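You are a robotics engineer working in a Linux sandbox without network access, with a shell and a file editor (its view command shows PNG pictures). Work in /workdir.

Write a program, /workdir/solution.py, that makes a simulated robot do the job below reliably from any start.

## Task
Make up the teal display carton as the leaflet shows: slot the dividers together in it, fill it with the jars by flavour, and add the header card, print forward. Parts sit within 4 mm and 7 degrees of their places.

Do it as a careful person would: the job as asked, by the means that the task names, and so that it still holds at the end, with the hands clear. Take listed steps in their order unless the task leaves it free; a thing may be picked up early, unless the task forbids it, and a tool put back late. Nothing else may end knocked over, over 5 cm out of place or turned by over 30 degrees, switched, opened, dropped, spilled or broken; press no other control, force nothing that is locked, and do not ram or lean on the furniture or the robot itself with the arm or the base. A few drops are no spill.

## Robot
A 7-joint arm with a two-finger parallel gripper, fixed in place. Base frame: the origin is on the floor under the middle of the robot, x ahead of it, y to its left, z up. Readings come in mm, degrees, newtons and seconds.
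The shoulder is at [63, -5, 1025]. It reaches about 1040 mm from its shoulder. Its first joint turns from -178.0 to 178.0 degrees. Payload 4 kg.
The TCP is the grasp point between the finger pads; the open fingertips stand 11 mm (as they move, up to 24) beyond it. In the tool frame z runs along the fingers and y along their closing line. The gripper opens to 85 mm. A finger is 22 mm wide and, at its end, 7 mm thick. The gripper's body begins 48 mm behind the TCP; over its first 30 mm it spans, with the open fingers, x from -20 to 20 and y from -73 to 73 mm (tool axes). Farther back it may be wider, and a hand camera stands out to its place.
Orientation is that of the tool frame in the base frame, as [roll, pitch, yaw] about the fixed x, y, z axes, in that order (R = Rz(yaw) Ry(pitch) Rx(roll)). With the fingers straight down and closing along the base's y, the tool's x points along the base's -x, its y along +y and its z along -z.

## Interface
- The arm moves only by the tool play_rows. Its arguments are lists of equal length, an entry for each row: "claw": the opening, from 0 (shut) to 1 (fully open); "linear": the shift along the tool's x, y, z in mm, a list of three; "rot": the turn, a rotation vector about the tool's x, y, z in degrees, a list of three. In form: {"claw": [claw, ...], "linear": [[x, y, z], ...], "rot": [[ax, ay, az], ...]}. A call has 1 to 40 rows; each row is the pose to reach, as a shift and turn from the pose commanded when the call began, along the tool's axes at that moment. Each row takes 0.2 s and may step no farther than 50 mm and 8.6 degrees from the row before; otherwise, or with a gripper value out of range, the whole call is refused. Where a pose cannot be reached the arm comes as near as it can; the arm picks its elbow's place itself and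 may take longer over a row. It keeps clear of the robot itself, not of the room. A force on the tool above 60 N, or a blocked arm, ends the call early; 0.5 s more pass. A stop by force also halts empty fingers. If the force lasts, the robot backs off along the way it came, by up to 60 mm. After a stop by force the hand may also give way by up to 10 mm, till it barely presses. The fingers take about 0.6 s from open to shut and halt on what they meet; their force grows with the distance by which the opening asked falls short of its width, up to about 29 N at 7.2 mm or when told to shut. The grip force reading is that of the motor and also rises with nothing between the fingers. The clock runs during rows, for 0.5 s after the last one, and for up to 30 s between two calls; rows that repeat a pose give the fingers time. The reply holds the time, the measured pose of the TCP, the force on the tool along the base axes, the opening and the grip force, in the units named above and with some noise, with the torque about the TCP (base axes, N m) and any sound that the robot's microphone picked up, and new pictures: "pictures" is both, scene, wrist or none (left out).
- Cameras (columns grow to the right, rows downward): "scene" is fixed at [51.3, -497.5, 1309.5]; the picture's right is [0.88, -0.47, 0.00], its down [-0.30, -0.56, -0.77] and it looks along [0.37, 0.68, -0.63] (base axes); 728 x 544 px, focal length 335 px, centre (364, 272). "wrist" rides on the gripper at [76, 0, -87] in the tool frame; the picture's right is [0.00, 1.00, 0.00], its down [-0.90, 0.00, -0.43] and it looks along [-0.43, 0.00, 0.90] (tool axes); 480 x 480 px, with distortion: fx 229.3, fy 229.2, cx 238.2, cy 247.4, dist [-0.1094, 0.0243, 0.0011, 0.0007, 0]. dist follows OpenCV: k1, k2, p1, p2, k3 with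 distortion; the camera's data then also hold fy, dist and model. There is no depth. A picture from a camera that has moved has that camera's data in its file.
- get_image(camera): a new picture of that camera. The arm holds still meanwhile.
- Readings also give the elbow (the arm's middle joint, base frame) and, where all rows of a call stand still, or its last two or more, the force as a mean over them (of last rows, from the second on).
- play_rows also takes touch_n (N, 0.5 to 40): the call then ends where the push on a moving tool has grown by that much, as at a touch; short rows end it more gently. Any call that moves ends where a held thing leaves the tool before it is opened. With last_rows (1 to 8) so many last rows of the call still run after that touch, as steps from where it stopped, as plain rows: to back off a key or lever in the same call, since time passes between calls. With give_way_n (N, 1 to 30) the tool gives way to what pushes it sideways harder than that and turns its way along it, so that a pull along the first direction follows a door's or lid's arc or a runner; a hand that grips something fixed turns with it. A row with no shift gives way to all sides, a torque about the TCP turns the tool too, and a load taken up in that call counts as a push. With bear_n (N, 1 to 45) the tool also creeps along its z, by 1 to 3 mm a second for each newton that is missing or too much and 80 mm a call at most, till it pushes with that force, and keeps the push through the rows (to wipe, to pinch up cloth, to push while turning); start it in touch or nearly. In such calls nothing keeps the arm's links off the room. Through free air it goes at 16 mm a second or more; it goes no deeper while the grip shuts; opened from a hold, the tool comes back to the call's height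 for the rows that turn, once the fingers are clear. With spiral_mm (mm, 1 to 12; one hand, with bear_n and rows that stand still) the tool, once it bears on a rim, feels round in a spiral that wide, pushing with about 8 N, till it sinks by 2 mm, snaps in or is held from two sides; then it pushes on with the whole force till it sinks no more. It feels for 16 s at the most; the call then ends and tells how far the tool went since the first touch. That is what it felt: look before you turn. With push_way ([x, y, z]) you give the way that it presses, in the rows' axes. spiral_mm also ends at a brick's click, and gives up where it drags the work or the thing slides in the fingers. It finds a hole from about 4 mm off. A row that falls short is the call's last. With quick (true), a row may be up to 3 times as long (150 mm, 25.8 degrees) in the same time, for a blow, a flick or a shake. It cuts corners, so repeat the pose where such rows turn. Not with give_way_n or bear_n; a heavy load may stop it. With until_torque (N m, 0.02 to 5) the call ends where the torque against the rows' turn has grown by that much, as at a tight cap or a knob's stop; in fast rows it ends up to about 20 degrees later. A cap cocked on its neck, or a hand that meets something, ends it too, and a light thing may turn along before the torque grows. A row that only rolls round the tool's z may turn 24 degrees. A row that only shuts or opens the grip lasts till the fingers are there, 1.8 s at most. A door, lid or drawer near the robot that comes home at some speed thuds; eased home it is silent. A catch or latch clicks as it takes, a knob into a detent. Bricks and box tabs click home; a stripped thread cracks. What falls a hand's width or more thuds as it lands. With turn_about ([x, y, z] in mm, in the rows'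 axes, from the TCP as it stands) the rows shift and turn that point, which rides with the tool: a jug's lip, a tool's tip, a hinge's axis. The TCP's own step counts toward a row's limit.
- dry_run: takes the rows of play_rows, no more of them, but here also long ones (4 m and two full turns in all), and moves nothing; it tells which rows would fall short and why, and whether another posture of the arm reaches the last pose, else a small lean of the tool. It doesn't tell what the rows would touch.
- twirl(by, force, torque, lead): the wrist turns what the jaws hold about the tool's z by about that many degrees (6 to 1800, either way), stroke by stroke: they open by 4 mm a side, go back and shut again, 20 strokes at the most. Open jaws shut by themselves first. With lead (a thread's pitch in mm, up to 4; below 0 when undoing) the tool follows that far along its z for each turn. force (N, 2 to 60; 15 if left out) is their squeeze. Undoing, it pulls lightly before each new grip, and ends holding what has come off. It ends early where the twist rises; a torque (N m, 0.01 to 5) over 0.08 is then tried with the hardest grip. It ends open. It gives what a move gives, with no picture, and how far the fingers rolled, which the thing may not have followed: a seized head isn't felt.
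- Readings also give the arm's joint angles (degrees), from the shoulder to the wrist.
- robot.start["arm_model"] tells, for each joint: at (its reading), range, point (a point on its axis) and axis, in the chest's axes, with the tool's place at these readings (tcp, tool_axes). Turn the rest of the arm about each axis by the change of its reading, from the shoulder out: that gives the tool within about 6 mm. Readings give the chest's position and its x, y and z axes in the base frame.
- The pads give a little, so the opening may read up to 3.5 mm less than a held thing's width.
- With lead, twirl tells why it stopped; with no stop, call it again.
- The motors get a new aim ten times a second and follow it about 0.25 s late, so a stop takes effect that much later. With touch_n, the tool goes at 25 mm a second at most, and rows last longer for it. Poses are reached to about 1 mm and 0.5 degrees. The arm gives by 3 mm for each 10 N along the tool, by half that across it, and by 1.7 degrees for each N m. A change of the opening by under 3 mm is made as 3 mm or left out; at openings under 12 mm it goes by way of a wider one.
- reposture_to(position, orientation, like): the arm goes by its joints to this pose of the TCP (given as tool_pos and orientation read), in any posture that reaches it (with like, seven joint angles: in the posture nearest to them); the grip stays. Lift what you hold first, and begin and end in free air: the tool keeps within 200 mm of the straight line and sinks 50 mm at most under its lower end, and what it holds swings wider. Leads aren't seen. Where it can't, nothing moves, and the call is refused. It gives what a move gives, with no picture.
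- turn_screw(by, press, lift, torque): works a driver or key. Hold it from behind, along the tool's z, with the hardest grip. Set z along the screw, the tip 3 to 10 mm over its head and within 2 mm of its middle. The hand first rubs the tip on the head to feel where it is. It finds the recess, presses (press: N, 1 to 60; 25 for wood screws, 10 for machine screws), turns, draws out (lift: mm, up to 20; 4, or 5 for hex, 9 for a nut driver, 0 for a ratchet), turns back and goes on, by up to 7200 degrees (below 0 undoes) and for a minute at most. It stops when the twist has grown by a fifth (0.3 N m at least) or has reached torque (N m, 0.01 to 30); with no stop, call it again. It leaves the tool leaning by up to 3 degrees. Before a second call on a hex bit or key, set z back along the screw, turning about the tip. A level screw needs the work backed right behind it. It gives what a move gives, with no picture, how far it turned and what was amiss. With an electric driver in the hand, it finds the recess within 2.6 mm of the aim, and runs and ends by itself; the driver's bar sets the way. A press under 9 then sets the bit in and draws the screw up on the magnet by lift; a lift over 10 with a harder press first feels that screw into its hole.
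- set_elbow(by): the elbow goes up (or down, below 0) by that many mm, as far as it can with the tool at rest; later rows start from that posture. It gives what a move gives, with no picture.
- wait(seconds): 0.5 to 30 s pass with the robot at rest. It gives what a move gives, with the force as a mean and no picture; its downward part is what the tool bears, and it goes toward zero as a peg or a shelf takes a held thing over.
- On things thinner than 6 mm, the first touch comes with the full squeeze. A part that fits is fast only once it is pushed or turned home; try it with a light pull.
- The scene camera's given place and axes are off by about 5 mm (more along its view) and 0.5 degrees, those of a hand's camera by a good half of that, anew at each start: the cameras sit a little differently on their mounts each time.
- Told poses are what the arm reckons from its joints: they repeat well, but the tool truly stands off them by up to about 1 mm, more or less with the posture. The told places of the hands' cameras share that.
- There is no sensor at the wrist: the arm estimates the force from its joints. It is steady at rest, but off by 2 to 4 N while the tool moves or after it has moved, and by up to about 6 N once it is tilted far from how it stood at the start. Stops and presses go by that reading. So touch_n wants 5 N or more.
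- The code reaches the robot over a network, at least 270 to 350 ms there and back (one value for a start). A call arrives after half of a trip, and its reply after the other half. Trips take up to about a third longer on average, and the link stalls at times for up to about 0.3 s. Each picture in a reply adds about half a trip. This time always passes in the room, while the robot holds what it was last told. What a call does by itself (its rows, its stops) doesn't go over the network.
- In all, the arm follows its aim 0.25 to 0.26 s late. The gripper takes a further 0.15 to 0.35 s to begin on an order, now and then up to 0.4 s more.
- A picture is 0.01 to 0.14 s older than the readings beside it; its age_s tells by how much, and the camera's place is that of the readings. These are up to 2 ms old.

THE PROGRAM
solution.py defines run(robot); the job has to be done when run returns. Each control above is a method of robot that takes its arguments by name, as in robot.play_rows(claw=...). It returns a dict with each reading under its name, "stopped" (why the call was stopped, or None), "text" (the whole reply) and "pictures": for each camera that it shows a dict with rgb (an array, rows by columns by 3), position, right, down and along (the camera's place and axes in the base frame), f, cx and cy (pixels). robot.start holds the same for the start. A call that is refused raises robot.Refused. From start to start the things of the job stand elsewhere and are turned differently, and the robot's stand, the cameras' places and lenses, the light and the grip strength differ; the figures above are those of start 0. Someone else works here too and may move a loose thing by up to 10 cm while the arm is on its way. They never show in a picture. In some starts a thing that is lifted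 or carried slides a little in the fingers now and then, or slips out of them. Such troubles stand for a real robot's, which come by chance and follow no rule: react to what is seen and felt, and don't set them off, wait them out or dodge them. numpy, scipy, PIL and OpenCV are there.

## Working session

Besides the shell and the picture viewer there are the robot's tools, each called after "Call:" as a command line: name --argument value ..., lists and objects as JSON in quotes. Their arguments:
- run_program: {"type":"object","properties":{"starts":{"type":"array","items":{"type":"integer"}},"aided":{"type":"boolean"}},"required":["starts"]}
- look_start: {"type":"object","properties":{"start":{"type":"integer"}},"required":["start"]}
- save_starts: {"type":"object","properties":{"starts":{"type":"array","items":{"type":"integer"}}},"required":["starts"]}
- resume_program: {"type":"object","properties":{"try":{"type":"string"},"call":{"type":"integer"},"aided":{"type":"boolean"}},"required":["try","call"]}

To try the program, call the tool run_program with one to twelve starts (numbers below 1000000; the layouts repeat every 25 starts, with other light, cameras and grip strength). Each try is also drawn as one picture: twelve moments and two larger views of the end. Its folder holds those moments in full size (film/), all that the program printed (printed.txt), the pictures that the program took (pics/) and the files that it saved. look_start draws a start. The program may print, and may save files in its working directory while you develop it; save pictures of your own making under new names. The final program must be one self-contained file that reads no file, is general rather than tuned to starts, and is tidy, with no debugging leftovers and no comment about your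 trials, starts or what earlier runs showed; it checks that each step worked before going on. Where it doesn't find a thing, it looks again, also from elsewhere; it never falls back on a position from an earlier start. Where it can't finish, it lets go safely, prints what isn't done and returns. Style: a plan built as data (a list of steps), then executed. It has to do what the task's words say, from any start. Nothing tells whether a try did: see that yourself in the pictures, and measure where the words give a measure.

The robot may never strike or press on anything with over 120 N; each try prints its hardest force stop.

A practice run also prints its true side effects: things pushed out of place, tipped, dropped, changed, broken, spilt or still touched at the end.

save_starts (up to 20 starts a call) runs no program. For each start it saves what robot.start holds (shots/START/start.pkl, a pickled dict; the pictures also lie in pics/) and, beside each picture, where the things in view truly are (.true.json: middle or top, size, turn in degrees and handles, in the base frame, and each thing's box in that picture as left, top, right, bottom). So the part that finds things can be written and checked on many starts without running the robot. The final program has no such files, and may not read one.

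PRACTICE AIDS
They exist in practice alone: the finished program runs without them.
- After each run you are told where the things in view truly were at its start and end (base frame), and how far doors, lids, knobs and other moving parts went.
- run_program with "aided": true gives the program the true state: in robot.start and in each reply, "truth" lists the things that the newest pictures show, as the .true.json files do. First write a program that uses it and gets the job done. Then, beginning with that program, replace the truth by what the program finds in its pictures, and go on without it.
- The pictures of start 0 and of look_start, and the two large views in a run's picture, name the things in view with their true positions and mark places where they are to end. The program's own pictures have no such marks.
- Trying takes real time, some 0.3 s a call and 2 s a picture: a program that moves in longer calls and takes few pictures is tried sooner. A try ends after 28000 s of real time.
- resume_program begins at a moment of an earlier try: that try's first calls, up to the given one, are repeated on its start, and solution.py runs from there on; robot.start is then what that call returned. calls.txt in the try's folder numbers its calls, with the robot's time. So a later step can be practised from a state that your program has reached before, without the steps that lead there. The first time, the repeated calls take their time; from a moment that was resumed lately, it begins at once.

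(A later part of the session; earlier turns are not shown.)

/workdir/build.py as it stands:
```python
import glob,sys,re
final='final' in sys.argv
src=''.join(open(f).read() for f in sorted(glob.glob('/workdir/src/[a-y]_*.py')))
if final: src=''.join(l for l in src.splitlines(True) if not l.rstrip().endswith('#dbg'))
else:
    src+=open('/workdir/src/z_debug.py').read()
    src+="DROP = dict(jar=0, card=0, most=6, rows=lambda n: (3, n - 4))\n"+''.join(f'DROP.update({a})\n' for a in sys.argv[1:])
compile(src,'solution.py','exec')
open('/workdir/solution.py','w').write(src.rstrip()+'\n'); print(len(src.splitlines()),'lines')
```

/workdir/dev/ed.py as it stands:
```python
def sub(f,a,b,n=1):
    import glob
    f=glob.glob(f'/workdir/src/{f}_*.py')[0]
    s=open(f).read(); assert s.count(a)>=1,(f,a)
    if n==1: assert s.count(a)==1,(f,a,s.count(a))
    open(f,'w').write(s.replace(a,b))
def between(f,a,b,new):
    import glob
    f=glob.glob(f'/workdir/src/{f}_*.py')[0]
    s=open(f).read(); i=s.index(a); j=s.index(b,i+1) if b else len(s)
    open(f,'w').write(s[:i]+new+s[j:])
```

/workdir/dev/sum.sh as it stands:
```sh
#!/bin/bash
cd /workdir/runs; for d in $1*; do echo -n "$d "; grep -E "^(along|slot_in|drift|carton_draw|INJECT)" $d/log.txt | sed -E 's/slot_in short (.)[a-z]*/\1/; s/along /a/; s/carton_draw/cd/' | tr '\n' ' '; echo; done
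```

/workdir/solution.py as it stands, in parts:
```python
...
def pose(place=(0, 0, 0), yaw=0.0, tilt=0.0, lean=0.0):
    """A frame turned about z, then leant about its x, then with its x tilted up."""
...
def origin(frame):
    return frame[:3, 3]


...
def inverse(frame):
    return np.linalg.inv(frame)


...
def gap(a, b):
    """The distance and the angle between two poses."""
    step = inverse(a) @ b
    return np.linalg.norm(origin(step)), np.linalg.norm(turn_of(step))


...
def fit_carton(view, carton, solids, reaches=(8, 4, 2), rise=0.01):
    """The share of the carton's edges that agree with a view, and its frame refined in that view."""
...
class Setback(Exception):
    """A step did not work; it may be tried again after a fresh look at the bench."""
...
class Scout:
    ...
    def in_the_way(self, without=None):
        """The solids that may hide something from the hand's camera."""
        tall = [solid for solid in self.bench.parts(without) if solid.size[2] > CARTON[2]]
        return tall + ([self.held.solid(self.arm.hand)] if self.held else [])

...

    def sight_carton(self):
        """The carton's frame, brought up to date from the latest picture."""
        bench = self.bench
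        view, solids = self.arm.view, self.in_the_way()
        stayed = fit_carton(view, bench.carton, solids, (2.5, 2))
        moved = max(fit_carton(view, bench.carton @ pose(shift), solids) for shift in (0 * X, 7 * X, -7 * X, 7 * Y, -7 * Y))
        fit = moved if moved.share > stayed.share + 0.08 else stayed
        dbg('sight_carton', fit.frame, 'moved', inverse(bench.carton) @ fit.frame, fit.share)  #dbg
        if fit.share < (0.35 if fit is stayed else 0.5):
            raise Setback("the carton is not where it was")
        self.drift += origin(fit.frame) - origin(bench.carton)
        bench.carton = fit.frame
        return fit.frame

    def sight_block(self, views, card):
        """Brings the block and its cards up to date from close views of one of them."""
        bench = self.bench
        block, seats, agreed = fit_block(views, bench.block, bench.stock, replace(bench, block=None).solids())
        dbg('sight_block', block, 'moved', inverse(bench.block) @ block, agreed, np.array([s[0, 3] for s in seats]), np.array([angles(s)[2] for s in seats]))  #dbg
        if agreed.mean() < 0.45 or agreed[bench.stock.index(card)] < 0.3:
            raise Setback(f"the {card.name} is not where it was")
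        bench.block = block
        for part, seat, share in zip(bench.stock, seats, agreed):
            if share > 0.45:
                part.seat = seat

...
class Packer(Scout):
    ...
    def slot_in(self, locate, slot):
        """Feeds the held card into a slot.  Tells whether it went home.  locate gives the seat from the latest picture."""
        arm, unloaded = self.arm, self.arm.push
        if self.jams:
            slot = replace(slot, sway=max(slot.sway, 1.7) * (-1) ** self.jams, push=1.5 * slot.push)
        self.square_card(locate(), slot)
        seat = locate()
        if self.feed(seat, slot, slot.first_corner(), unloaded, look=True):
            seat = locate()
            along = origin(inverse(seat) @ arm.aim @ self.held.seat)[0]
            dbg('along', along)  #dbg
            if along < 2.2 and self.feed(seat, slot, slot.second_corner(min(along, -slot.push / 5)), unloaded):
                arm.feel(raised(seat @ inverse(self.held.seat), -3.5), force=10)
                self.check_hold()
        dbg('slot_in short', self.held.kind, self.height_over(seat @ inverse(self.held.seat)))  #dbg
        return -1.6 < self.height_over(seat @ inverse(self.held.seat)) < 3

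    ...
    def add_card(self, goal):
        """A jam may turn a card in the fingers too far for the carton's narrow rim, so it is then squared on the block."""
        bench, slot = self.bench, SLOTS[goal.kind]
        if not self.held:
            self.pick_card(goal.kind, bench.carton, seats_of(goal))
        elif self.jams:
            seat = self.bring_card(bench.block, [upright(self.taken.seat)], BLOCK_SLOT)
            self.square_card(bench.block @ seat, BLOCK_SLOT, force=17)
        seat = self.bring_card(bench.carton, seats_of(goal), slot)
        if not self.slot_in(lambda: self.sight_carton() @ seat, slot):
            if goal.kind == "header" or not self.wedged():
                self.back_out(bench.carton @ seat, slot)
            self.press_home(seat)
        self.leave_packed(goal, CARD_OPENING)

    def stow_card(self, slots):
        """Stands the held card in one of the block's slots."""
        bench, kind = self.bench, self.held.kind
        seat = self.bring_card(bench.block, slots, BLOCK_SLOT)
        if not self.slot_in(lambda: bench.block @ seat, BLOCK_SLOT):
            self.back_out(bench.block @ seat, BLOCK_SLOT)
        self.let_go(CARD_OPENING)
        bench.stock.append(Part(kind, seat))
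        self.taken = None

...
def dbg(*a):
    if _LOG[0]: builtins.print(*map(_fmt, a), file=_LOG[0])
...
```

Call:
run_program --starts '[200,201,202,203,204,205,207,214,216,219,221,224]' --aided true

```text
start 200: the program ran to its end; ended at 813 s after 189 calls; force stops 0; side effects: none; picture: runs/027_start200/film.png
truly, at the start (base frame, mm): display carton middle [611.0, -192.0, 767.0], turned -135.0 degrees; brown divider strip middle [736.0, -29.0, 771.0], turned -136.0 degrees; white divider strip middle [793.0, -88.0, 771.0], turned -136.0 degrees; brown divider strip middle [765.0, -58.0, 771.0], turned -136.0 degrees; white divider strip middle [821.0, -118.0, 771.0], turned -136.0 degrees; header card middle [848.0, -146.0, 821.0], turned -136.0 degrees; orange trial jar middle [736.0, 63.0, 782.0], turned -147.0 degrees; orange trial jar middle [502.0, -54.0, 782.0], turned -55.0 degrees; orange trial jar middle [488.0, -331.0, 782.0], turned -27.0 degrees; lemon trial jar middle [567.0, -6.0, 782.0], turned -37.0 degrees; lemon trial jar middle [448.0, -249.0, 782.0], turned -74.0 degrees; lemon trial jar middle [577.0, -376.0, 782.0], turned -14.0 degrees; guava trial jar middle [649.0, 27.0, 782.0], turned -29.0 degrees; guava trial jar middle [454.0, -118.0, 782.0], turned 138.0 degrees; guava trial jar middle [331.0, -239.0, 782.0], turned -50.0 degrees
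truly, at the end (base frame, mm): display carton middle [617.0, -188.0, 767.0], turned -135.0 degrees; brown divider strip middle [634.0, -205.0, 769.0], turned -135.0 degrees; white divider strip middle [634.0, -165.0, 769.0], turned 136.0 degrees; brown divider strip middle [593.0, -165.0, 769.0], turned -135.0 degrees; white divider strip middle [593.0, -205.0, 769.0], turned 135.0 degrees; header card middle [678.0, -249.0, 819.0], turned -135.0 degrees; orange trial jar middle [655.0, -145.0, 786.0], turned -172.0 degrees; orange trial jar middle [613.0, -105.0, 786.0], turned -9.0 degrees; orange trial jar middle [696.0, -186.0, 786.0], turned -2.0 degrees; lemon trial jar middle [614.0, -185.0, 786.0], turned -8.0 degrees; lemon trial jar middle [573.0, -145.0, 786.0], turned 6.0 degrees; lemon trial jar middle [655.0, -225.0, 786.0], turned 34.0 degrees; guava trial jar middle [615.0, -266.0, 786.0], turned -21.0 degrees; guava trial jar middle [574.0, -227.0, 786.0], turned -142.0 degrees; guava trial jar middle [532.0, -187.0, 786.0], turned 71.0 degrees; drink mix display leaflet middle [823.0, -412.0, 873.0], turned -140.0 degrees
The display is made up.

start 201: the program ran to its end; ended at 871 s after 202 calls; force stops 0; side effects: none; picture: runs/027_start201/film.png
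truly, at the start (base frame, mm): display carton middle [620.0, -198.0, 767.0], turned -144.0 degrees; brown divider strip middle [749.0, 72.0, 771.0], turned -166.0 degrees; white divider strip middle [768.0, -7.0, 771.0], turned -166.0 degrees; brown divider strip middle [759.0, 33.0, 771.0], turned -166.0 degrees; white divider strip middle [778.0, -47.0, 771.0], turned -166.0 degrees; header card middle [788.0, -85.0, 821.0], turned -166.0 degrees; orange trial jar middle [716.0, 178.0, 782.0], turned -51.0 degrees; orange trial jar middle [476.0, -43.0, 782.0], turned -47.0 degrees; orange trial jar middle [486.0, -304.0, 782.0], turned -25.0 degrees; lemon trial jar middle [520.0, 44.0, 782.0], turned 25.0 degrees; lemon trial jar middle [371.0, -237.0, 782.0], turned -71.0 degrees; lemon trial jar middle [576.0, -389.0, 782.0], turned -28.0 degrees; guava trial jar middle [577.0, 92.0, 782.0], turned -43.0 degrees; guava trial jar middle [397.0, -148.0, 782.0], turned -55.0 degrees; guava trial jar middle [301.0, -180.0, 782.0], turned 164.0 degrees; slotted block middle [769.0, -10.0, 751.0], turned -166.0 degrees
truly, at the end (base frame, mm): display carton middle [640.0, -185.0, 767.0], turned -144.0 degrees; brown divider strip middle [654.0, -205.0, 769.0], turned -144.0 degrees; white divider strip middle [660.0, -165.0, 769.0], turned 126.0 degrees; brown divider strip middle [620.0, -159.0, 769.0], turned -144.0 degrees; white divider strip middle [615.0, -199.0, 769.0], turned 126.0 degrees; header card middle [690.0, -255.0, 819.0], turned -144.0 degrees; orange trial jar middle [716.0, -193.0, 786.0], turned -87.0 degrees; orange trial jar middle [650.0, -102.0, 786.0], turned 7.0 degrees; orange trial jar middle [684.0, -147.0, 786.0], turned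 19.0 degrees; lemon trial jar middle [638.0, -182.0, 786.0], turned 60.0 degrees; lemon trial jar middle [602.0, -135.0, 786.0], turned -110.0 degrees; lemon trial jar middle [671.0, -228.0, 786.0], turned 8.0 degrees; guava trial jar middle [625.0, -261.0, 786.0], turned -75.0 degrees; guava trial jar middle [591.0, -214.0, 786.0], turned -114.0 degrees; guava trial jar middle [556.0, -169.0, 786.0], turned 105.0 degrees; drink mix display leaflet middle [786.0, -400.0, 873.0], turned -139.0 degrees
Could not slot in the back brown divider: the brown card did not go in
Could not put the lemon jar in the middle row: the lemon jar is not where it was
The display is made up.

start 202: the program ran to its end; ended at 984 s after 221 calls; force stops 0; side effects: none; picture: runs/027_start202/film.png
truly, at the start (base frame, mm): display carton middle [565.0, -240.0, 767.0], turned -131.0 degrees; brown divider strip middle [745.0, -4.0, 771.0], turned -158.0 degrees; white divider strip middle [775.0, -80.0, 771.0], turned -158.0 degrees; brown divider strip middle [760.0, -42.0, 771.0], turned -158.0 degrees; white divider strip middle [790.0, -119.0, 771.0], turned -158.0 degrees; header card middle [805.0, -155.0, 821.0], turned -158.0 degrees; orange trial jar middle [711.0, 93.0, 782.0], turned -47.0 degrees; orange trial jar middle [461.0, -86.0, 782.0], turned -54.0 degrees; orange trial jar middle [366.0, -365.0, 782.0], turned 70.0 degrees; lemon trial jar middle [529.0, -32.0, 782.0], turned -37.0 degrees; lemon trial jar middle [364.0, -248.0, 782.0], turned 112.0 degrees; lemon trial jar middle [497.0, -418.0, 782.0], turned 70.0 degrees; guava trial jar middle [581.0, 48.0, 782.0], turned -119.0 degrees; guava trial jar middle [334.0,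 -160.0, 782.0], turned 84.0 degrees; guava trial jar middle [271.0, -225.0, 782.0], turned 115.0 degrees
truly, at the end (base frame, mm): display carton middle [585.0, -228.0, 767.0], turned -131.0 degrees; brown divider strip middle [603.0, -244.0, 769.0], turned -131.0 degrees; white divider strip middle [600.0, -204.0, 769.0], turned 139.0 degrees; brown divider strip middle [560.0, -207.0, 769.0], turned -131.0 degrees; white divider strip middle [563.0, -247.0, 769.0], turned 139.0 degrees; header card middle [649.0, -284.0, 819.0], turned -131.0 degrees; orange trial jar middle [663.0, -221.0, 786.0], turned -82.0 degrees; orange trial jar middle [577.0, -146.0, 786.0], turned -121.0 degrees; orange trial jar middle [620.0, -183.0, 786.0], turned 142.0 degrees; lemon trial jar middle [583.0, -226.0, 786.0], turned -73.0 degrees; lemon trial jar middle [539.0, -188.0, 786.0], turned 87.0 degrees; lemon trial jar middle [626.0, -264.0, 786.0], turned 122.0 degrees; guava trial jar middle [588.0, -307.0, 786.0], turned -137.0 degrees; guava trial jar middle [545.0, -269.0, 786.0], turned -151.0 degrees; guava trial jar middle [502.0, -232.0, 786.0], turned 79.0 degrees; drink mix display leaflet middle [760.0, -430.0, 873.0], turned -137.0 degrees
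Could not slot in the front brown divider: the brown card did not go in
Could not put the orange jar in the back row: the orange jar has slipped out of the fingers
Could not add the header card, print forward: the header card did not go in
The display is made up.

start 203: the program ran to its end; ended at 855 s after 201 calls; force stops 0; side effects: none; picture: runs/027_start203/film.png
truly, at the start (base frame, mm): display carton middle [673.0, -199.0, 767.0], turned -93.0 degrees; brown divider strip middle [583.0, 28.0, 771.0], turned -89.0 degrees; white divider strip middle [665.0, 29.0, 771.0], turned -89.0 degrees; brown divider strip middle [624.0, 28.0, 771.0], turned -89.0 degrees; white divider strip middle [706.0, 29.0, 771.0], turned -89.0 degrees; header card middle [745.0, 29.0, 821.0], turned -89.0 degrees; orange trial jar middle [637.0, 195.0, 782.0], turned 75.0 degrees; orange trial jar middle [507.0, -191.0, 782.0], turned -83.0 degrees; orange trial jar middle [670.0, -366.0, 782.0], turned 82.0 degrees; lemon trial jar middle [516.0, -113.0, 782.0], turned 24.0 degrees; lemon trial jar middle [583.0, -348.0, 782.0], turned -112.0 degrees; lemon trial jar middle [812.0, -363.0, 782.0], turned 58.0 degrees; guava trial jar middle [501.0, -12.0, 782.0], turned 5.0 degrees; guava trial jar middle [498.0, -282.0, 782.0], turned 74.0 degrees; guava trial jar middle [506.0, -365.0, 782.0], turned 79.0 degrees; slotted block middle [668.0, 29.0, 751.0], turned -89.0 degrees
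truly, at the end (base frame, mm): display carton middle [669.0, -198.0, 767.0], turned -94.0 degrees; brown divider strip middle [694.0, -200.0, 769.0], turned 86.0 degrees; white divider strip middle [667.0, -169.0, 769.0], turned 177.0 degrees; brown divider strip middle [636.0, -196.0, 769.0], turned 87.0 degrees; white divider strip middle [663.0, -227.0, 769.0], turned 176.0 degrees; header card middle [755.0, -204.0, 819.0], turned -94.0 degrees; orange trial jar middle [669.0, -142.0, 786.0], turned 37.0 degrees; orange trial jar middle [611.0, -138.0, 786.0], turned -42.0 degrees; orange trial jar middle [725.0, -146.0, 786.0], turned 102.0 degrees; lemon trial jar middle [668.0, -198.0, 786.0], turned 36.0 degrees; lemon trial jar middle [723.0, -203.0, 786.0], turned -138.0 degrees; lemon trial jar middle [607.0, -196.0, 786.0], turned 129.0 degrees; guava trial jar middle [603.0, -253.0, 786.0], turned -3.0 degrees; guava trial jar middle [661.0, -256.0, 786.0], turned 125.0 degrees; guava trial jar middle [719.0, -259.0, 786.0], turned 63.0 degrees; slotted block middle [667.0, 27.0, 751.0], turned -89.0 degrees
The display is made up.

start 204: the program ran to its end; ended at 831 s after 194 calls; force stops 0; side effects: none; picture: runs/027_start204/film.png
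truly, at the start (base frame, mm): display carton middle [613.0, -155.0, 767.0], turned 137.0 degrees; brown divider strip middle [732.0, 22.0, 771.0], turned -129.0 degrees; white divider strip middle [796.0, -29.0, 771.0], turned -129.0 degrees; brown divider strip middle [764.0, -4.0, 771.0], turned -129.0 degrees; white divider strip middle [828.0, -55.0, 771.0], turned -129.0 degrees; header card middle [858.0, -79.0, 821.0], turned -129.0 degrees; orange trial jar middle [680.0, 127.0, 782.0], turned 172.0 degrees; orange trial jar middle [502.0, -64.0, 782.0], turned 118.0 degrees; orange trial jar middle [438.0, -302.0, 782.0], turned -36.0 degrees; lemon trial jar middle [534.0, 27.0, 782.0], turned -34.0 degrees; lemon trial jar middle [399.0, -230.0, 782.0], turned 135.0 degrees; lemon trial jar middle [540.0, -383.0, 782.0], turned 117.0 degrees; guava trial jar middle [608.0, 86.0, 782.0], turned -52.0 degrees; guava trial jar middle [398.0, -102.0, 782.0], turned 3.0 degrees; guava trial jar middle [342.0, -177.0, 782.0], turned -93.0 degrees
truly, at the end (base frame, mm): display carton middle [624.0, -157.0, 767.0], turned 137.0 degrees; brown divider strip middle [607.0, -175.0, 769.0], turned 137.0 degrees; white divider strip middle [648.0, -174.0, 769.0], turned -133.0 degrees; brown divider strip middle [646.0, -134.0, 769.0], turned 137.0 degrees; white divider strip middle [606.0, -135.0, 769.0], turned -133.0 degrees; header card middle [564.0, -219.0, 819.0], turned 136.0 degrees; orange trial jar middle [629.0, -235.0, 786.0], turned 128.0 degrees; orange trial jar middle [708.0, -153.0, 786.0], turned -172.0 degrees; orange trial jar middle [669.0, -194.0, 786.0], turned -27.0 degrees; lemon trial jar middle [627.0, -155.0, 786.0], turned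 -82.0 degrees; lemon trial jar middle [665.0, -113.0, 786.0], turned 148.0 degrees; lemon trial jar middle [588.0, -196.0, 786.0], turned 136.0 degrees; guava trial jar middle [547.0, -156.0, 786.0], turned -105.0 degrees; guava trial jar middle [586.0, -114.0, 786.0], turned -144.0 degrees; guava trial jar middle [624.0, -74.0, 786.0], turned 129.0 degrees; drink mix display leaflet middle [787.0, -403.0, 873.0], turned -130.0 degrees
Could not put the orange jar in the back row: the orange jar is not where it was
The display is made up.

start 205: the program ran to its end; ended at 878 s after 208 calls; force stops 0; side effects: none; picture: runs/027_start205/film.png
truly, at the start (base frame, mm): display carton middle [623.0, 327.0, 767.0], turned -44.0 degrees; brown divider strip middle [413.0, 461.0, 771.0], turned -39.0 degrees; white divider strip middle [465.0, 524.0, 771.0], turned -39.0 degrees; brown divider strip middle [439.0, 492.0, 771.0], turned -39.0 degrees; white divider strip middle [491.0, 556.0, 771.0], turned -39.0 degrees; header card middle [516.0, 586.0, 821.0], turned -39.0 degrees; orange trial jar middle [329.0, 604.0, 782.0], turned -29.0 degrees; orange trial jar middle [491.0, 220.0, 782.0], turned 22.0 degrees; orange trial jar middle [774.0, 232.0, 782.0], turned -145.0 degrees; lemon trial jar middle [425.0, 284.0, 782.0], turned 51.0 degrees; lemon trial jar middle [652.0, 159.0, 782.0], turned 45.0 degrees; lemon trial jar middle [840.0, 285.0, 782.0], turned 47.0 degrees; guava trial jar middle [344.0, 338.0, 782.0], turned 149.0 degrees; guava trial jar middle [562.0, 180.0, 782.0], turned 33.0 degrees; guava trial jar middle [626.0, 71.0, 782.0], turned -140.0 degrees; thread guard middle [117.0, 661.0, 744.0], turned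 -135.0 degrees
truly, at the end (base frame, mm): display carton middle [618.0, 325.0, 767.0], turned -48.0 degrees; brown divider strip middle [636.0, 342.0, 769.0], turned 132.0 degrees; white divider strip middle [596.0, 344.0, 769.0], turned -138.0 degrees; brown divider strip middle [594.0, 304.0, 769.0], turned 132.0 degrees; white divider strip middle [634.0, 302.0, 769.0], turned -138.0 degrees; header card middle [683.0, 382.0, 819.0], turned -48.0 degrees; orange trial jar middle [620.0, 403.0, 786.0], turned -65.0 degrees; orange trial jar middle [578.0, 366.0, 786.0], turned 63.0 degrees; orange trial jar middle [536.0, 326.0, 786.0], turned -161.0 degrees; lemon trial jar middle [616.0, 325.0, 786.0], turned 155.0 degrees; lemon trial jar middle [660.0, 360.0, 786.0], turned -6.0 degrees; lemon trial jar middle [573.0, 284.0, 786.0], turned 114.0 degrees; guava trial jar middle [612.0, 242.0, 786.0], turned -114.0 degrees; guava trial jar middle [654.0, 280.0, 786.0], turned 121.0 degrees; guava trial jar middle [698.0, 318.0, 786.0], turned 169.0 degrees; slotted block middle [439.0, 497.0, 751.0], turned -59.0 degrees
The display is made up.

start 207: the program ran to its end; ended at 1272 s after 298 calls; force stops 0; side effects: none; picture: runs/027_start207/film.png
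truly, at the start (base frame, mm): display carton middle [716.0, -69.0, 767.0], turned 179.0 degrees; brown divider strip middle [619.0, 152.0, 771.0], turned -91.0 degrees; white divider strip middle [701.0, 151.0, 771.0], turned -91.0 degrees; brown divider strip middle [660.0, 152.0, 771.0], turned -91.0 degrees; white divider strip middle [742.0, 151.0, 771.0], turned -91.0 degrees; header card middle [781.0, 150.0, 821.0], turned -91.0 degrees; orange trial jar middle [592.0, 331.0, 782.0], turned 126.0 degrees; orange trial jar middle [505.0, -43.0, 782.0], turned 93.0 degrees; orange trial jar middle [630.0, -210.0, 782.0], turned 15.0 degrees; lemon trial jar middle [507.0, 45.0, 782.0], turned -23.0 degrees; lemon trial jar middle [527.0, -241.0, 782.0], turned 102.0 degrees; lemon trial jar middle [760.0, -222.0, 782.0], turned 10.0 degrees; guava trial jar middle [549.0, 161.0, 782.0], turned 13.0 degrees; guava trial jar middle [452.0, -116.0, 782.0], turned 105.0 degrees; guava trial jar middle [443.0, -208.0, 782.0], turned 176.0 degrees
truly, at the end (base frame, mm): display carton middle [729.0, -76.0, 767.0], turned 178.0 degrees; brown divider strip middle [727.0, -100.0, 769.0], turned 178.0 degrees; white divider strip middle [757.0, -73.0, 769.0], turned 88.0 degrees; brown divider strip middle [730.0, -43.0, 769.0], turned 178.0 degrees; white divider strip middle [700.0, -70.0, 769.0], turned 88.0 degrees; header card middle [725.0, -162.0, 819.0], turned 178.0 degrees; orange trial jar middle [784.0, -131.0, 786.0], turned 86.0 degrees; orange trial jar middle [790.0, -17.0, 786.0], turned 93.0 degrees; orange trial jar middle [787.0, -75.0, 786.0], turned 0.0 degrees; lemon trial jar middle [730.0, -73.0, 786.0], turned -179.0 degrees; lemon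 trial jar middle [727.0, -130.0, 786.0], turned 142.0 degrees; lemon trial jar middle [732.0, -15.0, 786.0], turned -11.0 degrees; guava trial jar middle [670.0, -127.0, 786.0], turned 13.0 degrees; guava trial jar middle [674.0, -14.0, 786.0], turned 138.0 degrees; guava trial jar middle [672.0, -70.0, 786.0], turned 109.0 degrees; drink mix display leaflet middle [961.0, -68.0, 873.0], turned -86.0 degrees
Could not set the header aside to make room for the hand: the header card did not go in
Could not put the lemon jar in the middle row: the lemon jar has slipped out of the fingers
Could not put the lemon jar in the middle row: the lemon jar has slipped out of the fingers
Could not put the lemon jar in the middle row: the lemon jar has slipped out of the fingers
Could not put the guava jar in the middle row: the guava jar has slipped out of the fingers
Could not put the lemon jar in the front row: the lemon jar has slipped out of the fingers
The display is made up.

start 214: the program ran to its end; ended at 801 s after 186 calls; force stops 0; side effects: none; picture: runs/027_start214/film.png
truly, at the start (base frame, mm): display carton middle [618.0, -184.0, 767.0], turned -47.0 degrees; brown divider strip middle [749.0, 38.0, 771.0], turned -150.0 degrees; white divider strip middle [790.0, -33.0, 771.0], turned -150.0 degrees; brown divider strip middle [769.0, 3.0, 771.0], turned -150.0 degrees; white divider strip middle [811.0, -68.0, 771.0], turned -150.0 degrees; header card middle [830.0, -102.0, 821.0], turned -150.0 degrees; orange trial jar middle [682.0, 114.0, 782.0], turned 126.0 degrees; orange trial jar middle [469.0, -30.0, 782.0], turned -37.0 degrees; orange trial jar middle [520.0, -303.0, 782.0], turned -48.0 degrees; lemon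 trial jar middle [556.0, 3.0, 782.0], turned -46.0 degrees; lemon trial jar middle [387.0, -223.0, 782.0], turned -10.0 degrees; lemon trial jar middle [471.0, -354.0, 782.0], turned 127.0 degrees; guava trial jar middle [625.0, 44.0, 782.0], turned -56.0 degrees; guava trial jar middle [458.0, -121.0, 782.0], turned -45.0 degrees; guava trial jar middle [371.0, -130.0, 782.0], turned 135.0 degrees; drink mix display leaflet middle [796.0, -426.0, 873.0], turned -138.0 degrees
truly, at the end (base frame, mm): display carton middle [630.0, -180.0, 767.0], turned -46.0 degrees; brown divider strip middle [647.0, -164.0, 769.0], turned 134.0 degrees; white divider strip middle [607.0, -163.0, 769.0], turned -136.0 degrees; brown divider strip middle [606.0, -203.0, 769.0], turned 134.0 degrees; white divider strip middle [647.0, -204.0, 769.0], turned -137.0 degrees; header card middle [691.0, -122.0, 819.0], turned -46.0 degrees; orange trial jar middle [629.0, -102.0, 786.0], turned 108.0 degrees; orange trial jar middle [546.0, -181.0, 786.0], turned -91.0 degrees; orange trial jar middle [589.0, -142.0, 786.0], turned -12.0 degrees; lemon trial jar middle [626.0, -183.0, 786.0], turned -87.0 degrees; lemon trial jar middle [586.0, -222.0, 786.0], turned 89.0 degrees; lemon trial jar middle [668.0, -144.0, 786.0], turned 111.0 degrees; guava trial jar middle [707.0, -184.0, 786.0], turned -72.0 degrees; guava trial jar middle [668.0, -223.0, 786.0], turned 34.0 degrees; guava trial jar middle [626.0, -264.0, 786.0], turned 73.0 degrees; drink mix display leaflet middle [796.0, -426.0, 873.0], turned -138.0 degrees
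The display is made up.

start 216: the program ran to its end; ended at 845 s after 190 calls; force stops 0; side effects: none; picture: runs/027_start216/film.png
truly, at the start (base frame, mm): display carton middle [617.0, -200.0, 767.0], turned -135.0 degrees; brown divider strip middle [752.0, 107.0, 771.0], turned -167.0 degrees; white divider strip middle [770.0, 27.0, 771.0], turned -167.0 degrees; brown divider strip middle [761.0, 67.0, 771.0], turned -167.0 degrees; white divider strip middle [779.0, -13.0, 771.0], turned -167.0 degrees; header card middle [787.0, -51.0, 821.0], turned -167.0 degrees; orange trial jar middle [647.0, 170.0, 782.0], turned -93.0 degrees; orange trial jar middle [497.0, -57.0, 782.0], turned -49.0 degrees; orange trial jar middle [463.0, -341.0, 782.0], turned 15.0 degrees; lemon trial jar middle [571.0, -13.0, 782.0], turned -33.0 degrees; lemon trial jar middle [424.0, -262.0, 782.0], turned -71.0 degrees; lemon trial jar middle [579.0, -449.0, 782.0], turned 161.0 degrees; guava trial jar middle [576.0, 94.0, 782.0], turned -50.0 degrees; guava trial jar middle [398.0, -118.0, 782.0], turned -40.0 degrees; guava trial jar middle [345.0, -212.0, 782.0], turned 19.0 degrees; slotted block middle [770.0, 24.0, 751.0], turned -167.0 degrees
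truly, at the end (base frame, mm): display carton middle [628.0, -192.0, 767.0], turned -135.0 degrees; brown divider strip middle [646.0, -209.0, 769.0], turned -135.0 degrees; white divider strip middle [646.0, -169.0, 769.0], turned 135.0 degrees; brown divider strip middle [605.0, -169.0, 769.0], turned -135.0 degrees; white divider strip middle [605.0, -208.0, 769.0], turned 135.0 degrees; header card middle [688.0, -254.0, 819.0], turned -136.0 degrees; orange trial jar middle [706.0, -189.0, 786.0], turned -128.0 degrees; orange trial jar middle [627.0, -109.0, 786.0], turned 4.0 degrees; orange trial jar middle [667.0, -150.0, 786.0], turned 60.0 degrees; lemon trial jar middle [626.0, -189.0, 786.0], turned -3.0 degrees; lemon trial jar middle [586.0, -149.0, 786.0], turned 18.0 degrees; lemon trial jar middle [665.0, -230.0, 786.0], turned -152.0 degrees; guava trial jar middle [623.0, -270.0, 786.0], turned -72.0 degrees; guava trial jar middle [545.0, -188.0, 786.0], turned -100.0 degrees; guava trial jar middle [585.0, -230.0, 786.0], turned -21.0 degrees; drink mix display leaflet middle [844.0, -327.0, 873.0], turned -142.0 degrees
The display is made up.

start 219: the program ran to its end; ended at 809 s after 185 calls; force stops 0; side effects: none; picture: runs/027_start219/film.png
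truly, at the start (base frame, mm): display carton middle [622.0, -269.0, 767.0], turned -136.0 degrees; brown divider strip middle [714.0, -57.0, 771.0], turned -135.0 degrees; white divider strip middle [772.0, -115.0, 771.0], turned -135.0 degrees; brown divider strip middle [743.0, -86.0, 771.0], turned -135.0 degrees; white divider strip middle [801.0, -144.0, 771.0], turned -135.0 degrees; header card middle [829.0, -171.0, 821.0], turned -135.0 degrees; orange trial jar middle [727.0, 58.0, 782.0], turned -174.0 degrees; orange trial jar middle [526.0, -168.0, 782.0], turned -46.0 degrees; orange trial jar middle [482.0, -342.0, 782.0], turned -132.0 degrees; lemon trial jar middle [579.0, -76.0, 782.0], turned -15.0 degrees; lemon trial jar middle [364.0, -340.0, 782.0], turned -113.0 degrees; lemon trial jar middle [577.0, -511.0, 782.0], turned -165.0 degrees; guava trial jar middle [637.0, -3.0, 782.0], turned 58.0 degrees; guava trial jar middle [455.0, -203.0, 782.0], turned -61.0 degrees; guava trial jar middle [409.0, -276.0, 782.0], turned -49.0 degrees
truly, at the end (base frame, mm): display carton middle [632.0, -268.0, 767.0], turned -136.0 degrees; brown divider strip middle [648.0, -286.0, 769.0], turned -136.0 degrees; white divider strip middle [649.0, -246.0, 769.0], turned 134.0 degrees; brown divider strip middle [609.0, -245.0, 769.0], turned -136.0 degrees; white divider strip middle [608.0, -285.0, 769.0], turned 134.0 degrees; header card middle [692.0, -331.0, 819.0], turned -136.0 degrees; orange trial jar middle [671.0, -227.0, 786.0], turned 163.0 degrees; orange trial jar middle [631.0, -186.0, 786.0], turned -81.0 degrees; orange trial jar middle [710.0, -267.0, 786.0], turned -115.0 degrees; lemon trial jar middle [669.0, -308.0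, 786.0], turned 21.0 degrees; lemon trial jar middle [589.0, -226.0, 786.0], turned -114.0 degrees; lemon trial jar middle [631.0, -266.0, 786.0], turned -126.0 degrees; guava trial jar middle [628.0, -347.0, 786.0], turned 64.0 degrees; guava trial jar middle [549.0, -265.0, 786.0], turned 18.0 degrees; guava trial jar middle [589.0, -306.0, 786.0], turned 40.0 degrees; drink mix display leaflet middle [871.0, -403.0, 873.0], turned -151.0 degrees
The display is made up.

start 221: the program ran to its end; ended at 806 s after 186 calls; force stops 0; side effects: none; picture: runs/027_start221/film.png
truly, at the start (base frame, mm): display carton middle [585.0, -176.0, 767.0], turned -138.0 degrees; brown divider strip middle [703.0, 105.0, 771.0], turned -149.0 degrees; white divider strip middle [744.0, 34.0, 771.0], turned -149.0 degrees; brown divider strip middle [724.0, 69.0, 771.0], turned -149.0 degrees; white divider strip middle [765.0, -1.0, 771.0], turned -149.0 degrees; header card middle [785.0, -35.0, 821.0], turned -149.0 degrees; orange trial jar middle [633.0, 175.0, 782.0], turned -57.0 degrees; orange trial jar middle [466.0, -27.0, 782.0], turned -159.0 degrees; orange trial jar middle [442.0, -281.0, 782.0], turned 102.0 degrees; lemon trial jar middle [543.0, 23.0, 782.0], turned -41.0 degrees; lemon trial jar middle [389.0, -187.0, 782.0], turned -68.0 degrees; lemon trial jar middle [503.0, -351.0, 782.0], turned 103.0 degrees; guava trial jar middle [509.0, 110.0, 782.0], turned 159.0 degrees; guava trial jar middle [423.0, -99.0, 782.0], turned -111.0 degrees; guava trial jar middle [280.0, -183.0, 782.0], turned 54.0 degrees; drink mix display leaflet middle [814.0, -257.0, 873.0], turned -134.0 degrees
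truly, at the end (base frame, mm): display carton middle [597.0, -174.0, 767.0], turned -138.0 degrees; brown divider strip middle [612.0, -192.0, 769.0], turned -138.0 degrees; white divider strip middle [615.0, -152.0, 769.0], turned 132.0 degrees; brown divider strip middle [574.0, -150.0, 769.0], turned -138.0 degrees; white divider strip middle [572.0, -190.0, 769.0], turned 132.0 degrees; header card middle [653.0, -238.0, 819.0], turned -138.0 degrees; orange trial jar middle [673.0, -176.0, 786.0], turned -95.0 degrees; orange trial jar middle [597.0, -91.0, 786.0], turned 131.0 degrees; orange trial jar middle [636.0, -133.0, 786.0], turned 172.0 degrees; lemon trial jar middle [594.0, -172.0, 786.0], turned -4.0 degrees; lemon trial jar middle [555.0, -129.0, 786.0], turned -110.0 degrees; lemon trial jar middle [632.0, -214.0, 786.0], turned 148.0 degrees; guava trial jar middle [589.0, -252.0, 786.0], turned 104.0 degrees; guava trial jar middle [551.0, -209.0, 786.0], turned -23.0 degrees; guava trial jar middle [513.0, -167.0, 786.0], turned 1.0 degrees; drink mix display leaflet middle [814.0, -257.0, 873.0], turned -134.0 degrees
The display is made up.

start 224: the program ran to its end; ended at 811 s after 187 calls; force stops 0; side effects: none; picture: runs/027_start224/film.png
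truly, at the start (base frame, mm): display carton middle [560.0, -170.0, 767.0], turned -48.0 degrees; brown divider strip middle [711.0, 53.0, 771.0], turned -157.0 degrees; white divider strip middle [743.0, -22.0, 771.0], turned -157.0 degrees; brown divider strip middle [727.0, 15.0, 771.0], turned -157.0 degrees; white divider strip middle [760.0, -60.0, 771.0], turned -157.0 degrees; header card middle [775.0, -96.0, 821.0], turned -157.0 degrees; orange trial jar middle [679.0, 144.0, 782.0], turned -10.0 degrees; orange trial jar middle [442.0, -81.0, 782.0], turned -49.0 degrees; orange trial jar middle [421.0, -352.0, 782.0], turned -17.0 degrees; lemon trial jar middle [489.0, -20.0, 782.0], turned 164.0 degrees; lemon trial jar middle [408.0, -247.0, 782.0], turned 39.0 degrees; lemon trial jar middle [513.0, -418.0, 782.0], turned -54.0 degrees; guava trial jar middle [584.0, 83.0, 782.0], turned -11.0 degrees; guava trial jar middle [382.0, -139.0, 782.0], turned -56.0 degrees; guava trial jar middle [325.0, -207.0, 782.0], turned -24.0 degrees
truly, at the end (base frame, mm): display carton middle [571.0, -172.0, 767.0], turned -49.0 degrees; brown divider strip middle [589.0, -156.0, 769.0], turned 131.0 degrees; white divider strip middle [549.0, -154.0, 769.0], turned -139.0 degrees; brown divider strip middle [546.0, -193.0, 769.0], turned 131.0 degrees; white divider strip middle [586.0, -196.0, 769.0], turned -139.0 degrees; header card middle [636.0, -116.0, 819.0], turned -49.0 degrees; orange trial jar middle [573.0, -94.0, 786.0], turned -46.0 degrees; orange trial jar middle [488.0, -169.0, 786.0], turned 57.0 degrees; orange trial jar middle [530.0, -131.0, 786.0], turned 12.0 degrees; lemon trial jar middle [569.0, -175.0, 786.0], turned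 -141.0 degrees; lemon trial jar middle [525.0, -213.0, 786.0], turned 15.0 degrees; lemon trial jar middle [611.0, -136.0, 786.0], turned -25.0 degrees; guava trial jar middle [649.0, -179.0, 786.0], turned -20.0 degrees; guava trial jar middle [606.0, -217.0, 786.0], turned 40.0 degrees; guava trial jar middle [563.0, -255.0, 786.0], turned 92.0 degrees; drink mix display leaflet middle [839.0, -333.0, 873.0], turned -120.0 degrees
The display is made up.
```

```bash
/workdir/dev/sum.sh 027
```

```text
027_start200 a-1.24 b 0.20 a-1.96 b 0.20 a-1.02 w 0.00 a-0.12 h -0.20 a-1.42 w -0.30 cd [-0 0 -0] a-2.63 h 0.30 drift [7.35 3.68 -0] 
027_start201 a2.35 b 49.60 a-0.30 b -0.20 a-0.32 b 0.40 a-0.93 w 0.40 a-0.06 h -0.10 a-1.42 w -0.10 cd [-0 0 -0] a-1.85 h -0.10 drift [19.34 10.85 0.01] 
027_start202 a-0.86 b -0.00 a5.15 b 48.90 a-0.98 b 0.20 a-0.87 w -0.10 a-0.11 h 0.10 a-0.30 w 0.10 cd [-0 0 -0] a-1.98 h 4.30 a-3.27 h 0.20 drift [18.04 11.94 0.01] 
027_start203 a-0.13 b 0.10 a-8.02 b 0.20 a-0.56 w -0.10 a0.01 h 0.10 a-0.62 w 0.20 cd [-75.83 25.5 -0] a-3.39 h -0.00 drift [-71.59 17.09 0] 
027_start204 a-1.14 b 0.10 a-0.75 b 0.30 a-1.16 w 0.10 a-0.13 h -0.20 a0.06 w -0.10 cd [-0 0 -0] a-2.26 h 0.40 drift [8.22 -2.32 0.01] 
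027_start205 a0.60 b 0.30 a0.18 b 0.10 a-0.00 w -0.30 a0.03 h 0.00 a-1.58 w 0.20 cd [-87.46 -48.49 -0] a-1.92 h 0.80 drift [-72.21 -53.13 -0] 
027_start207 a-0.18 b 0.60 a0.96 b 0.30 a0.32 w 0.20 h 20.60 a0.10 h 0.10 a-1.56 w -0.00 cd [-0 0 -0] a-2.20 h 0.80 drift [13.68 -6.98 0.01] 
027_start214 a-0.89 b 0.10 a-1.42 b 0.10 a-0.89 w -0.10 a0.04 h 0.20 a0.54 w 0.20 cd [-0 0 -0] a-1.31 h 0.30 drift [12.21 1.52 0.01] 
027_start216 a-0.07 b -0.00 a-0.22 b 0.30 a-1.18 w -0.00 a-0.07 h -0.10 a-1.80 w -0.00 cd [-0 0 -0] a-2.18 h 0.30 drift [10.75 5.75 0] 
027_start219 a-0.90 b 0.20 a-1.75 b 0.10 a-1.43 w 0.10 a0.03 h 0.10 a-1.08 w 0.10 cd [-0 0 -0] a-2.61 h 0.20 drift [9.37 0.39 0] 
027_start221 a-0.98 b 0.10 a-1.64 b -0.10 a-0.50 w -0.20 a0.02 h 0.00 a-1.15 w 0.10 cd [-0 0 -0] a-1.96 h 0.30 drift [9.89 0.91 0] 
027_start224 a1.29 b 0.10 a-0.99 b 0.50 a-0.77 w -0.10 a-0.04 h 0.00 a-0.42 w 0.20 cd [-0 0 -0] a-1.90 h 0.40 drift [12.5 -3.25 0] 
```

```bash
cd /workdir; ls runs/027_start203 runs/027_start203/film | head -40; grep -B22 -A22 "along -8.02" runs/027_start203/log.txt | grep -v -E "miss|TRUE (or|le|gu|wh|he)" | sed -E 's/ q \[[^]]*\]//' | cut -c1-150
```

```text
runs/027_start203:
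calls.txt
film
film.png
log.txt
pics
printed.txt
replies.pkl
solution.py

runs/027_start203/film:
00_0s.png
01_23s.png
02_53s.png
03_107s.png
04_142s.png
05_190s.png
06_250s.png
07_311s.png
08_404s.png
09_573s.png
10_716s.png
11_855s.png
      TRUE display carton (672.0, -207.0, 767.0) -93.00 0
      TRUE brown divider strip (696.0, -207.0, 769.0) 87.00 0
      TRUE brown divider strip (628.0, -203.0, 817.0) 95.00 4
  #41 play_ 40 T t198 [628.8 -211.8 837.4] F [0.6 0.7 1.3] op 2.60  
      TRUE display carton (672.0, -210.0, 767.0) -92.00 0
      TRUE brown divider strip (697.0, -211.0, 769.0) 88.00 0
      TRUE brown divider strip (629.0, -210.0, 817.0) 95.00 4
  #42 play_ 9 TP t201 [638.3 -214.6 838.9] F [0 0.3 -0.1] op 2.60  
      TRUE display carton (672.0, -212.0, 767.0) -92.00 0
      TRUE brown divider strip (696.0, -212.0, 769.0) 88.00 0
      TRUE brown divider strip (639.0, -212.0, 818.0) 88.00 4
fed -1.60
fit_carton [0.06 -0.56 0 0.38] [69] [109]
fit_carton [-4.1 -0.58 0 0.39] [69] [106]
fit_carton [-1.8 -0.54 0 0.47] [82] [111]
fit_carton [3.71 -0.6 0 0.42] [81] [107]
fit_carton [-6.75 -6.78 0 2.61] [26] [106]
fit_carton [-3.99 6.38 0 0.3] [69] [108]
sight_carton <671.5 -204.5 739.3|-91.8 -0.0 0.0> moved <-3.3 -0.6 0.0|0.4 -0.0 0.0> 0.76
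along -8.02
  #43 play_ 40 T t210 [639.2 -214.8 837.3] F [-0.4 0.5 0.9] op 2.60  
      TRUE display carton (671.0, -213.0, 767.0) -92.00 0
      TRUE brown divider strip (696.0, -213.0, 769.0) 88.00 0
      TRUE brown divider strip (640.0, -213.0, 816.0) 88.00 3
  #44 play_ 40 T t219 [639.6 -214 836.8] F [-1.1 1.4 1.3] op 2.60  
      TRUE brown divider strip (640.0, -212.0, 816.0) 88.00 2
  #45 play_ 40 T t228 [639.1 -214.4 836.4] F [-0.9 1 0.9] op 2.60  
      TRUE display carton (672.0, -213.0, 767.0) -92.00 0
      TRUE brown divider strip (639.0, -213.0, 815.0) 88.00 2
  #46 play_ 40 T t237 [639.1 -213.8 835.5] F [-0.7 -0.8 0.6] op 2.60  
      TRUE brown divider strip (639.0, -213.0, 814.0) 88.00 1
  #47 play_ 21 T t242 [639.2 -212.1 830.5] F [-0.1 -0.1 1.2] op 2.60  
      TRUE brown divider strip (697.0, -212.0, 769.0) 88.00 0
      TRUE brown divider strip (639.0, -211.0, 809.0) 88.00 0
fed -0.30
  #48 play_ 12 T t245 [639.3 -204.5 790.1] F [-3 0.1 7.8] op 2.60  
      TRUE display carton (672.0, -206.0, 767.0) -92.00 0
```

```bash
cd /workdir; grep -E "fit_carton|sight_carton|TRUE display|=====|^  #.* T?P " runs/027_start203/log.txt | sed -E 's/ q \[[^]]*\]//; s/F \[.*//' | cut -c1-110 | sed -n '/back brown/,/left white/p' | head -75
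```

```text
===== slot in the back brown divider
  #13 play_ 11 P t48 [505.7 67.8 892.2] 
  #14 play_ 22 P t54 [582.6 27 833.7] 
  #18 play_ 36 P t69 [697.2 -202.4 872] 
fit_carton [0.27 -0.43 0 -0.08] [105] [118]
fit_carton [0.27 -0.43 0 -0.08] [105] [118]
fit_carton [-6.73 -0.43 0 -0.08] [103] [117]
fit_carton [-4.42 -0.4 0 -0.06] [86] [110]
fit_carton [0.26 -7.42 0 -0.07] [105] [118]
fit_carton [0.28 6.57 0 -0.09] [105] [119]
sight_carton <672.6 -201.5 739.3|-92.4 -0.0 0.0> moved <0.3 -0.4 0.0|-0.1 -0.0 0.0> 0.89
      TRUE display carton (673.0, -200.0, 767.0) -93.00 0
  #20 play_ 4 P t77 [701.4 -202.9 849.6] 
fit_carton [-0.14 0.1 0 -0.03] [99] [110]
fit_carton [-0.15 0.09 0 -0.04] [99] [110]
fit_carton [4.02 0.1 0 -0] [82] [116]
fit_carton [5.42 0.1 0 -0.03] [84] [109]
fit_carton [-0.02 1.21 0 0.14] [25] [110]
fit_carton [-0.19 -0.78 -0 -0.11] [33] [111]
sight_carton <672.7 -201.3 739.3|-92.4 -0.0 0.0> moved <-0.1 0.1 0.0|-0.0 -0.0 0.0> 0.90
      TRUE display carton (673.0, -201.0, 767.0) -93.00 0
      TRUE display carton (673.0, -203.0, 767.0) -93.00 0
  #23 play_ 9 TP t98 [696.6 -209.9 839.4] 
      TRUE display carton (673.0, -205.0, 767.0) -93.00 0
fit_carton [0.02 -0.13 0 0.02] [67] [105]
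fit_carton [0.3 -0.13 0 0.02] [67] [105]
fit_carton [-2.17 -0.13 0 0.01] [87] [107]
fit_carton [3.29 -0.14 0 0.06] [79] [103]
fit_carton [-0 1.03 0 0.09] [7] [106]
fit_carton [-4.3 6.92 0 0.02] [39] [104]
sight_carton <672.4 -206.2 739.3|-92.4 -0.0 0.0> moved <4.8 -0.1 0.0|0.0 -0.0 0.0> 0.81
      TRUE display carton (673.0, -206.0, 767.0) -93.00 0
      TRUE display carton (673.0, -207.0, 767.0) -93.00 0
      TRUE display carton (674.0, -206.0, 767.0) -93.00 0
      TRUE display carton (673.0, -207.0, 767.0) -92.00 0
      TRUE display carton (673.0, -206.0, 767.0) -92.00 0
  #31 play_ 11 P t148 [696.7 -206.7 876.8] 
===== slot in the front brown divider
  #32 play_ 13 P t151 [547.2 70 891.1] 
  #33 play_ 22 P t157 [624.4 27.2 832.6] 
  #37 play_ 36 P t173 [640.1 -205.1 871.5] 
fit_carton [1.44 -0.31 -0 0.21] [105] [121]
fit_carton [1.44 -0.31 -0 0.21] [105] [121]
fit_carton [-5.54 -0.31 -0 0.22] [105] [121]
fit_carton [-3.65 -0.36 -0 0.22] [93] [116]
fit_carton [1.44 -7.31 -0 0.21] [105] [120]
fit_carton [1.44 6.69 -0 0.21] [106] [121]
sight_carton <672.0 -207.6 739.3|-92.2 -0.0 0.0> moved <1.4 -0.3 -0.0|0.2 -0.0 0.0> 0.87
  #39 play_ 4 P t180 [643.8 -207.3 849.4] 
fit_carton [0.2 -0.04 0 0.02] [92] [111]
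fit_carton [0.2 -0.04 0 0.02] [92] [111]
fit_carton [2.04 -0.05 0 0.02] [80] [118]
fit_carton [-4.29 -0.03 0 -0.04] [74] [106]
fit_carton [0.17 1.08 0 0.25] [39] [113]
fit_carton [0.19 6.95 0 -0.01] [96] [114]
sight_carton <672.0 -207.8 739.3|-92.2 -0.0 0.0> moved <0.2 -0.0 0.0|0.0 -0.0 0.0> 0.83
      TRUE display carton (672.0, -207.0, 767.0) -93.00 0
      TRUE display carton (672.0, -210.0, 767.0) -92.00 0
  #42 play_ 9 TP t201 [638.3 -214.6 838.9] 
      TRUE display carton (672.0, -212.0, 767.0) -92.00 0
fit_carton [0.06 -0.56 0 0.38] [69] [109]
fit_carton [-4.1 -0.58 0 0.39] [69] [106]
fit_carton [-1.8 -0.54 0 0.47] [82] [111]
fit_carton [3.71 -0.6 0 0.42] [81] [107]
fit_carton [-6.75 -6.78 0 2.61] [26] [106]
fit_carton [-3.99 6.38 0 0.3] [69] [108]
sight_carton <671.5 -204.5 739.3|-91.8 -0.0 0.0> moved <-3.3 -0.6 0.0|0.4 -0.0 0.0> 0.76
      TRUE display carton (671.0, -213.0, 767.0) -92.00 0
      TRUE display carton (672.0, -213.0, 767.0) -92.00 0
      TRUE display carton (672.0, -206.0, 767.0) -92.00 0
      TRUE display carton (671.0, -205.0, 767.0) -92.00 0
  #50 play_ 11 P t250 [639 -204.1 876.6] 
===== bring the header within reach
===== slot in the left white divider
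```

```bash
cd /workdir/dev; cat > p4.py <<'EOF'
from ed import *
between('f','    def sight_carton(self','    def sight_block','''    def sight_carton(self, pushed=0 * X):
        """The carton's frame, brought up to date from the latest picture.  It is expected where it was pushed."""
        bench, expected = self.bench, pose(pushed) @ self.bench.carton
        view, solids = self.arm.view, self.in_the_way()
        fits = [fit_carton(view, expected @ pose(shift), solids) for shift in (0 * X, 7 * X, -7 * X, 7 * Y, -7 * Y)]
        fit = max(fits + [fit_carton(view, expected, solids, (2.5, 2))], key=lambda fit: fit.share - gap(fit.frame, expected)[0] / 100)
        dbg('sight_carton', fit.frame, 'moved', inverse(expected) @ fit.frame, fit.share)  #dbg
        if fit.share < (0.35 if gap(fit.frame, expected)[0] < 2.5 else 0.5):
            raise Setback("the carton is not where it was")
        self.drift += origin(fit.frame) - origin(bench.carton)
        bench.carton = fit.frame
        return fit.frame

''')
sub('g','''look=True):
            seat = locate()
''','''look=True):
            seat = locate(-max(slot.push - 1.5, 0) * seat[:3, 0])
''')
sub('g','lambda: self.sight_carton() @ seat','lambda *pushed: self.sight_carton(*pushed) @ seat')
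sub('g','lambda: bench.block @ seat','lambda *pushed: bench.block @ seat')
EOF
python3 p4.py; cd ..; grep -h "^sight_carton" runs/027*/log.txt runs/019*/log.txt | awk '{print $NF}' | sort -n | head -30 | tr '\n' ' '; python3 build.py final; grep -n "dbg" solution.py | head
```

```text
0.37 0.47 0.53 0.53 0.58 0.58 0.58 0.62 0.65 0.66 0.67 0.67 0.68 0.69 0.69 0.70 0.72 0.72 0.72 0.73 0.74 0.74 0.75 0.76 0.76 0.76 0.76 0.77 0.77 0.78 1789 lines
```

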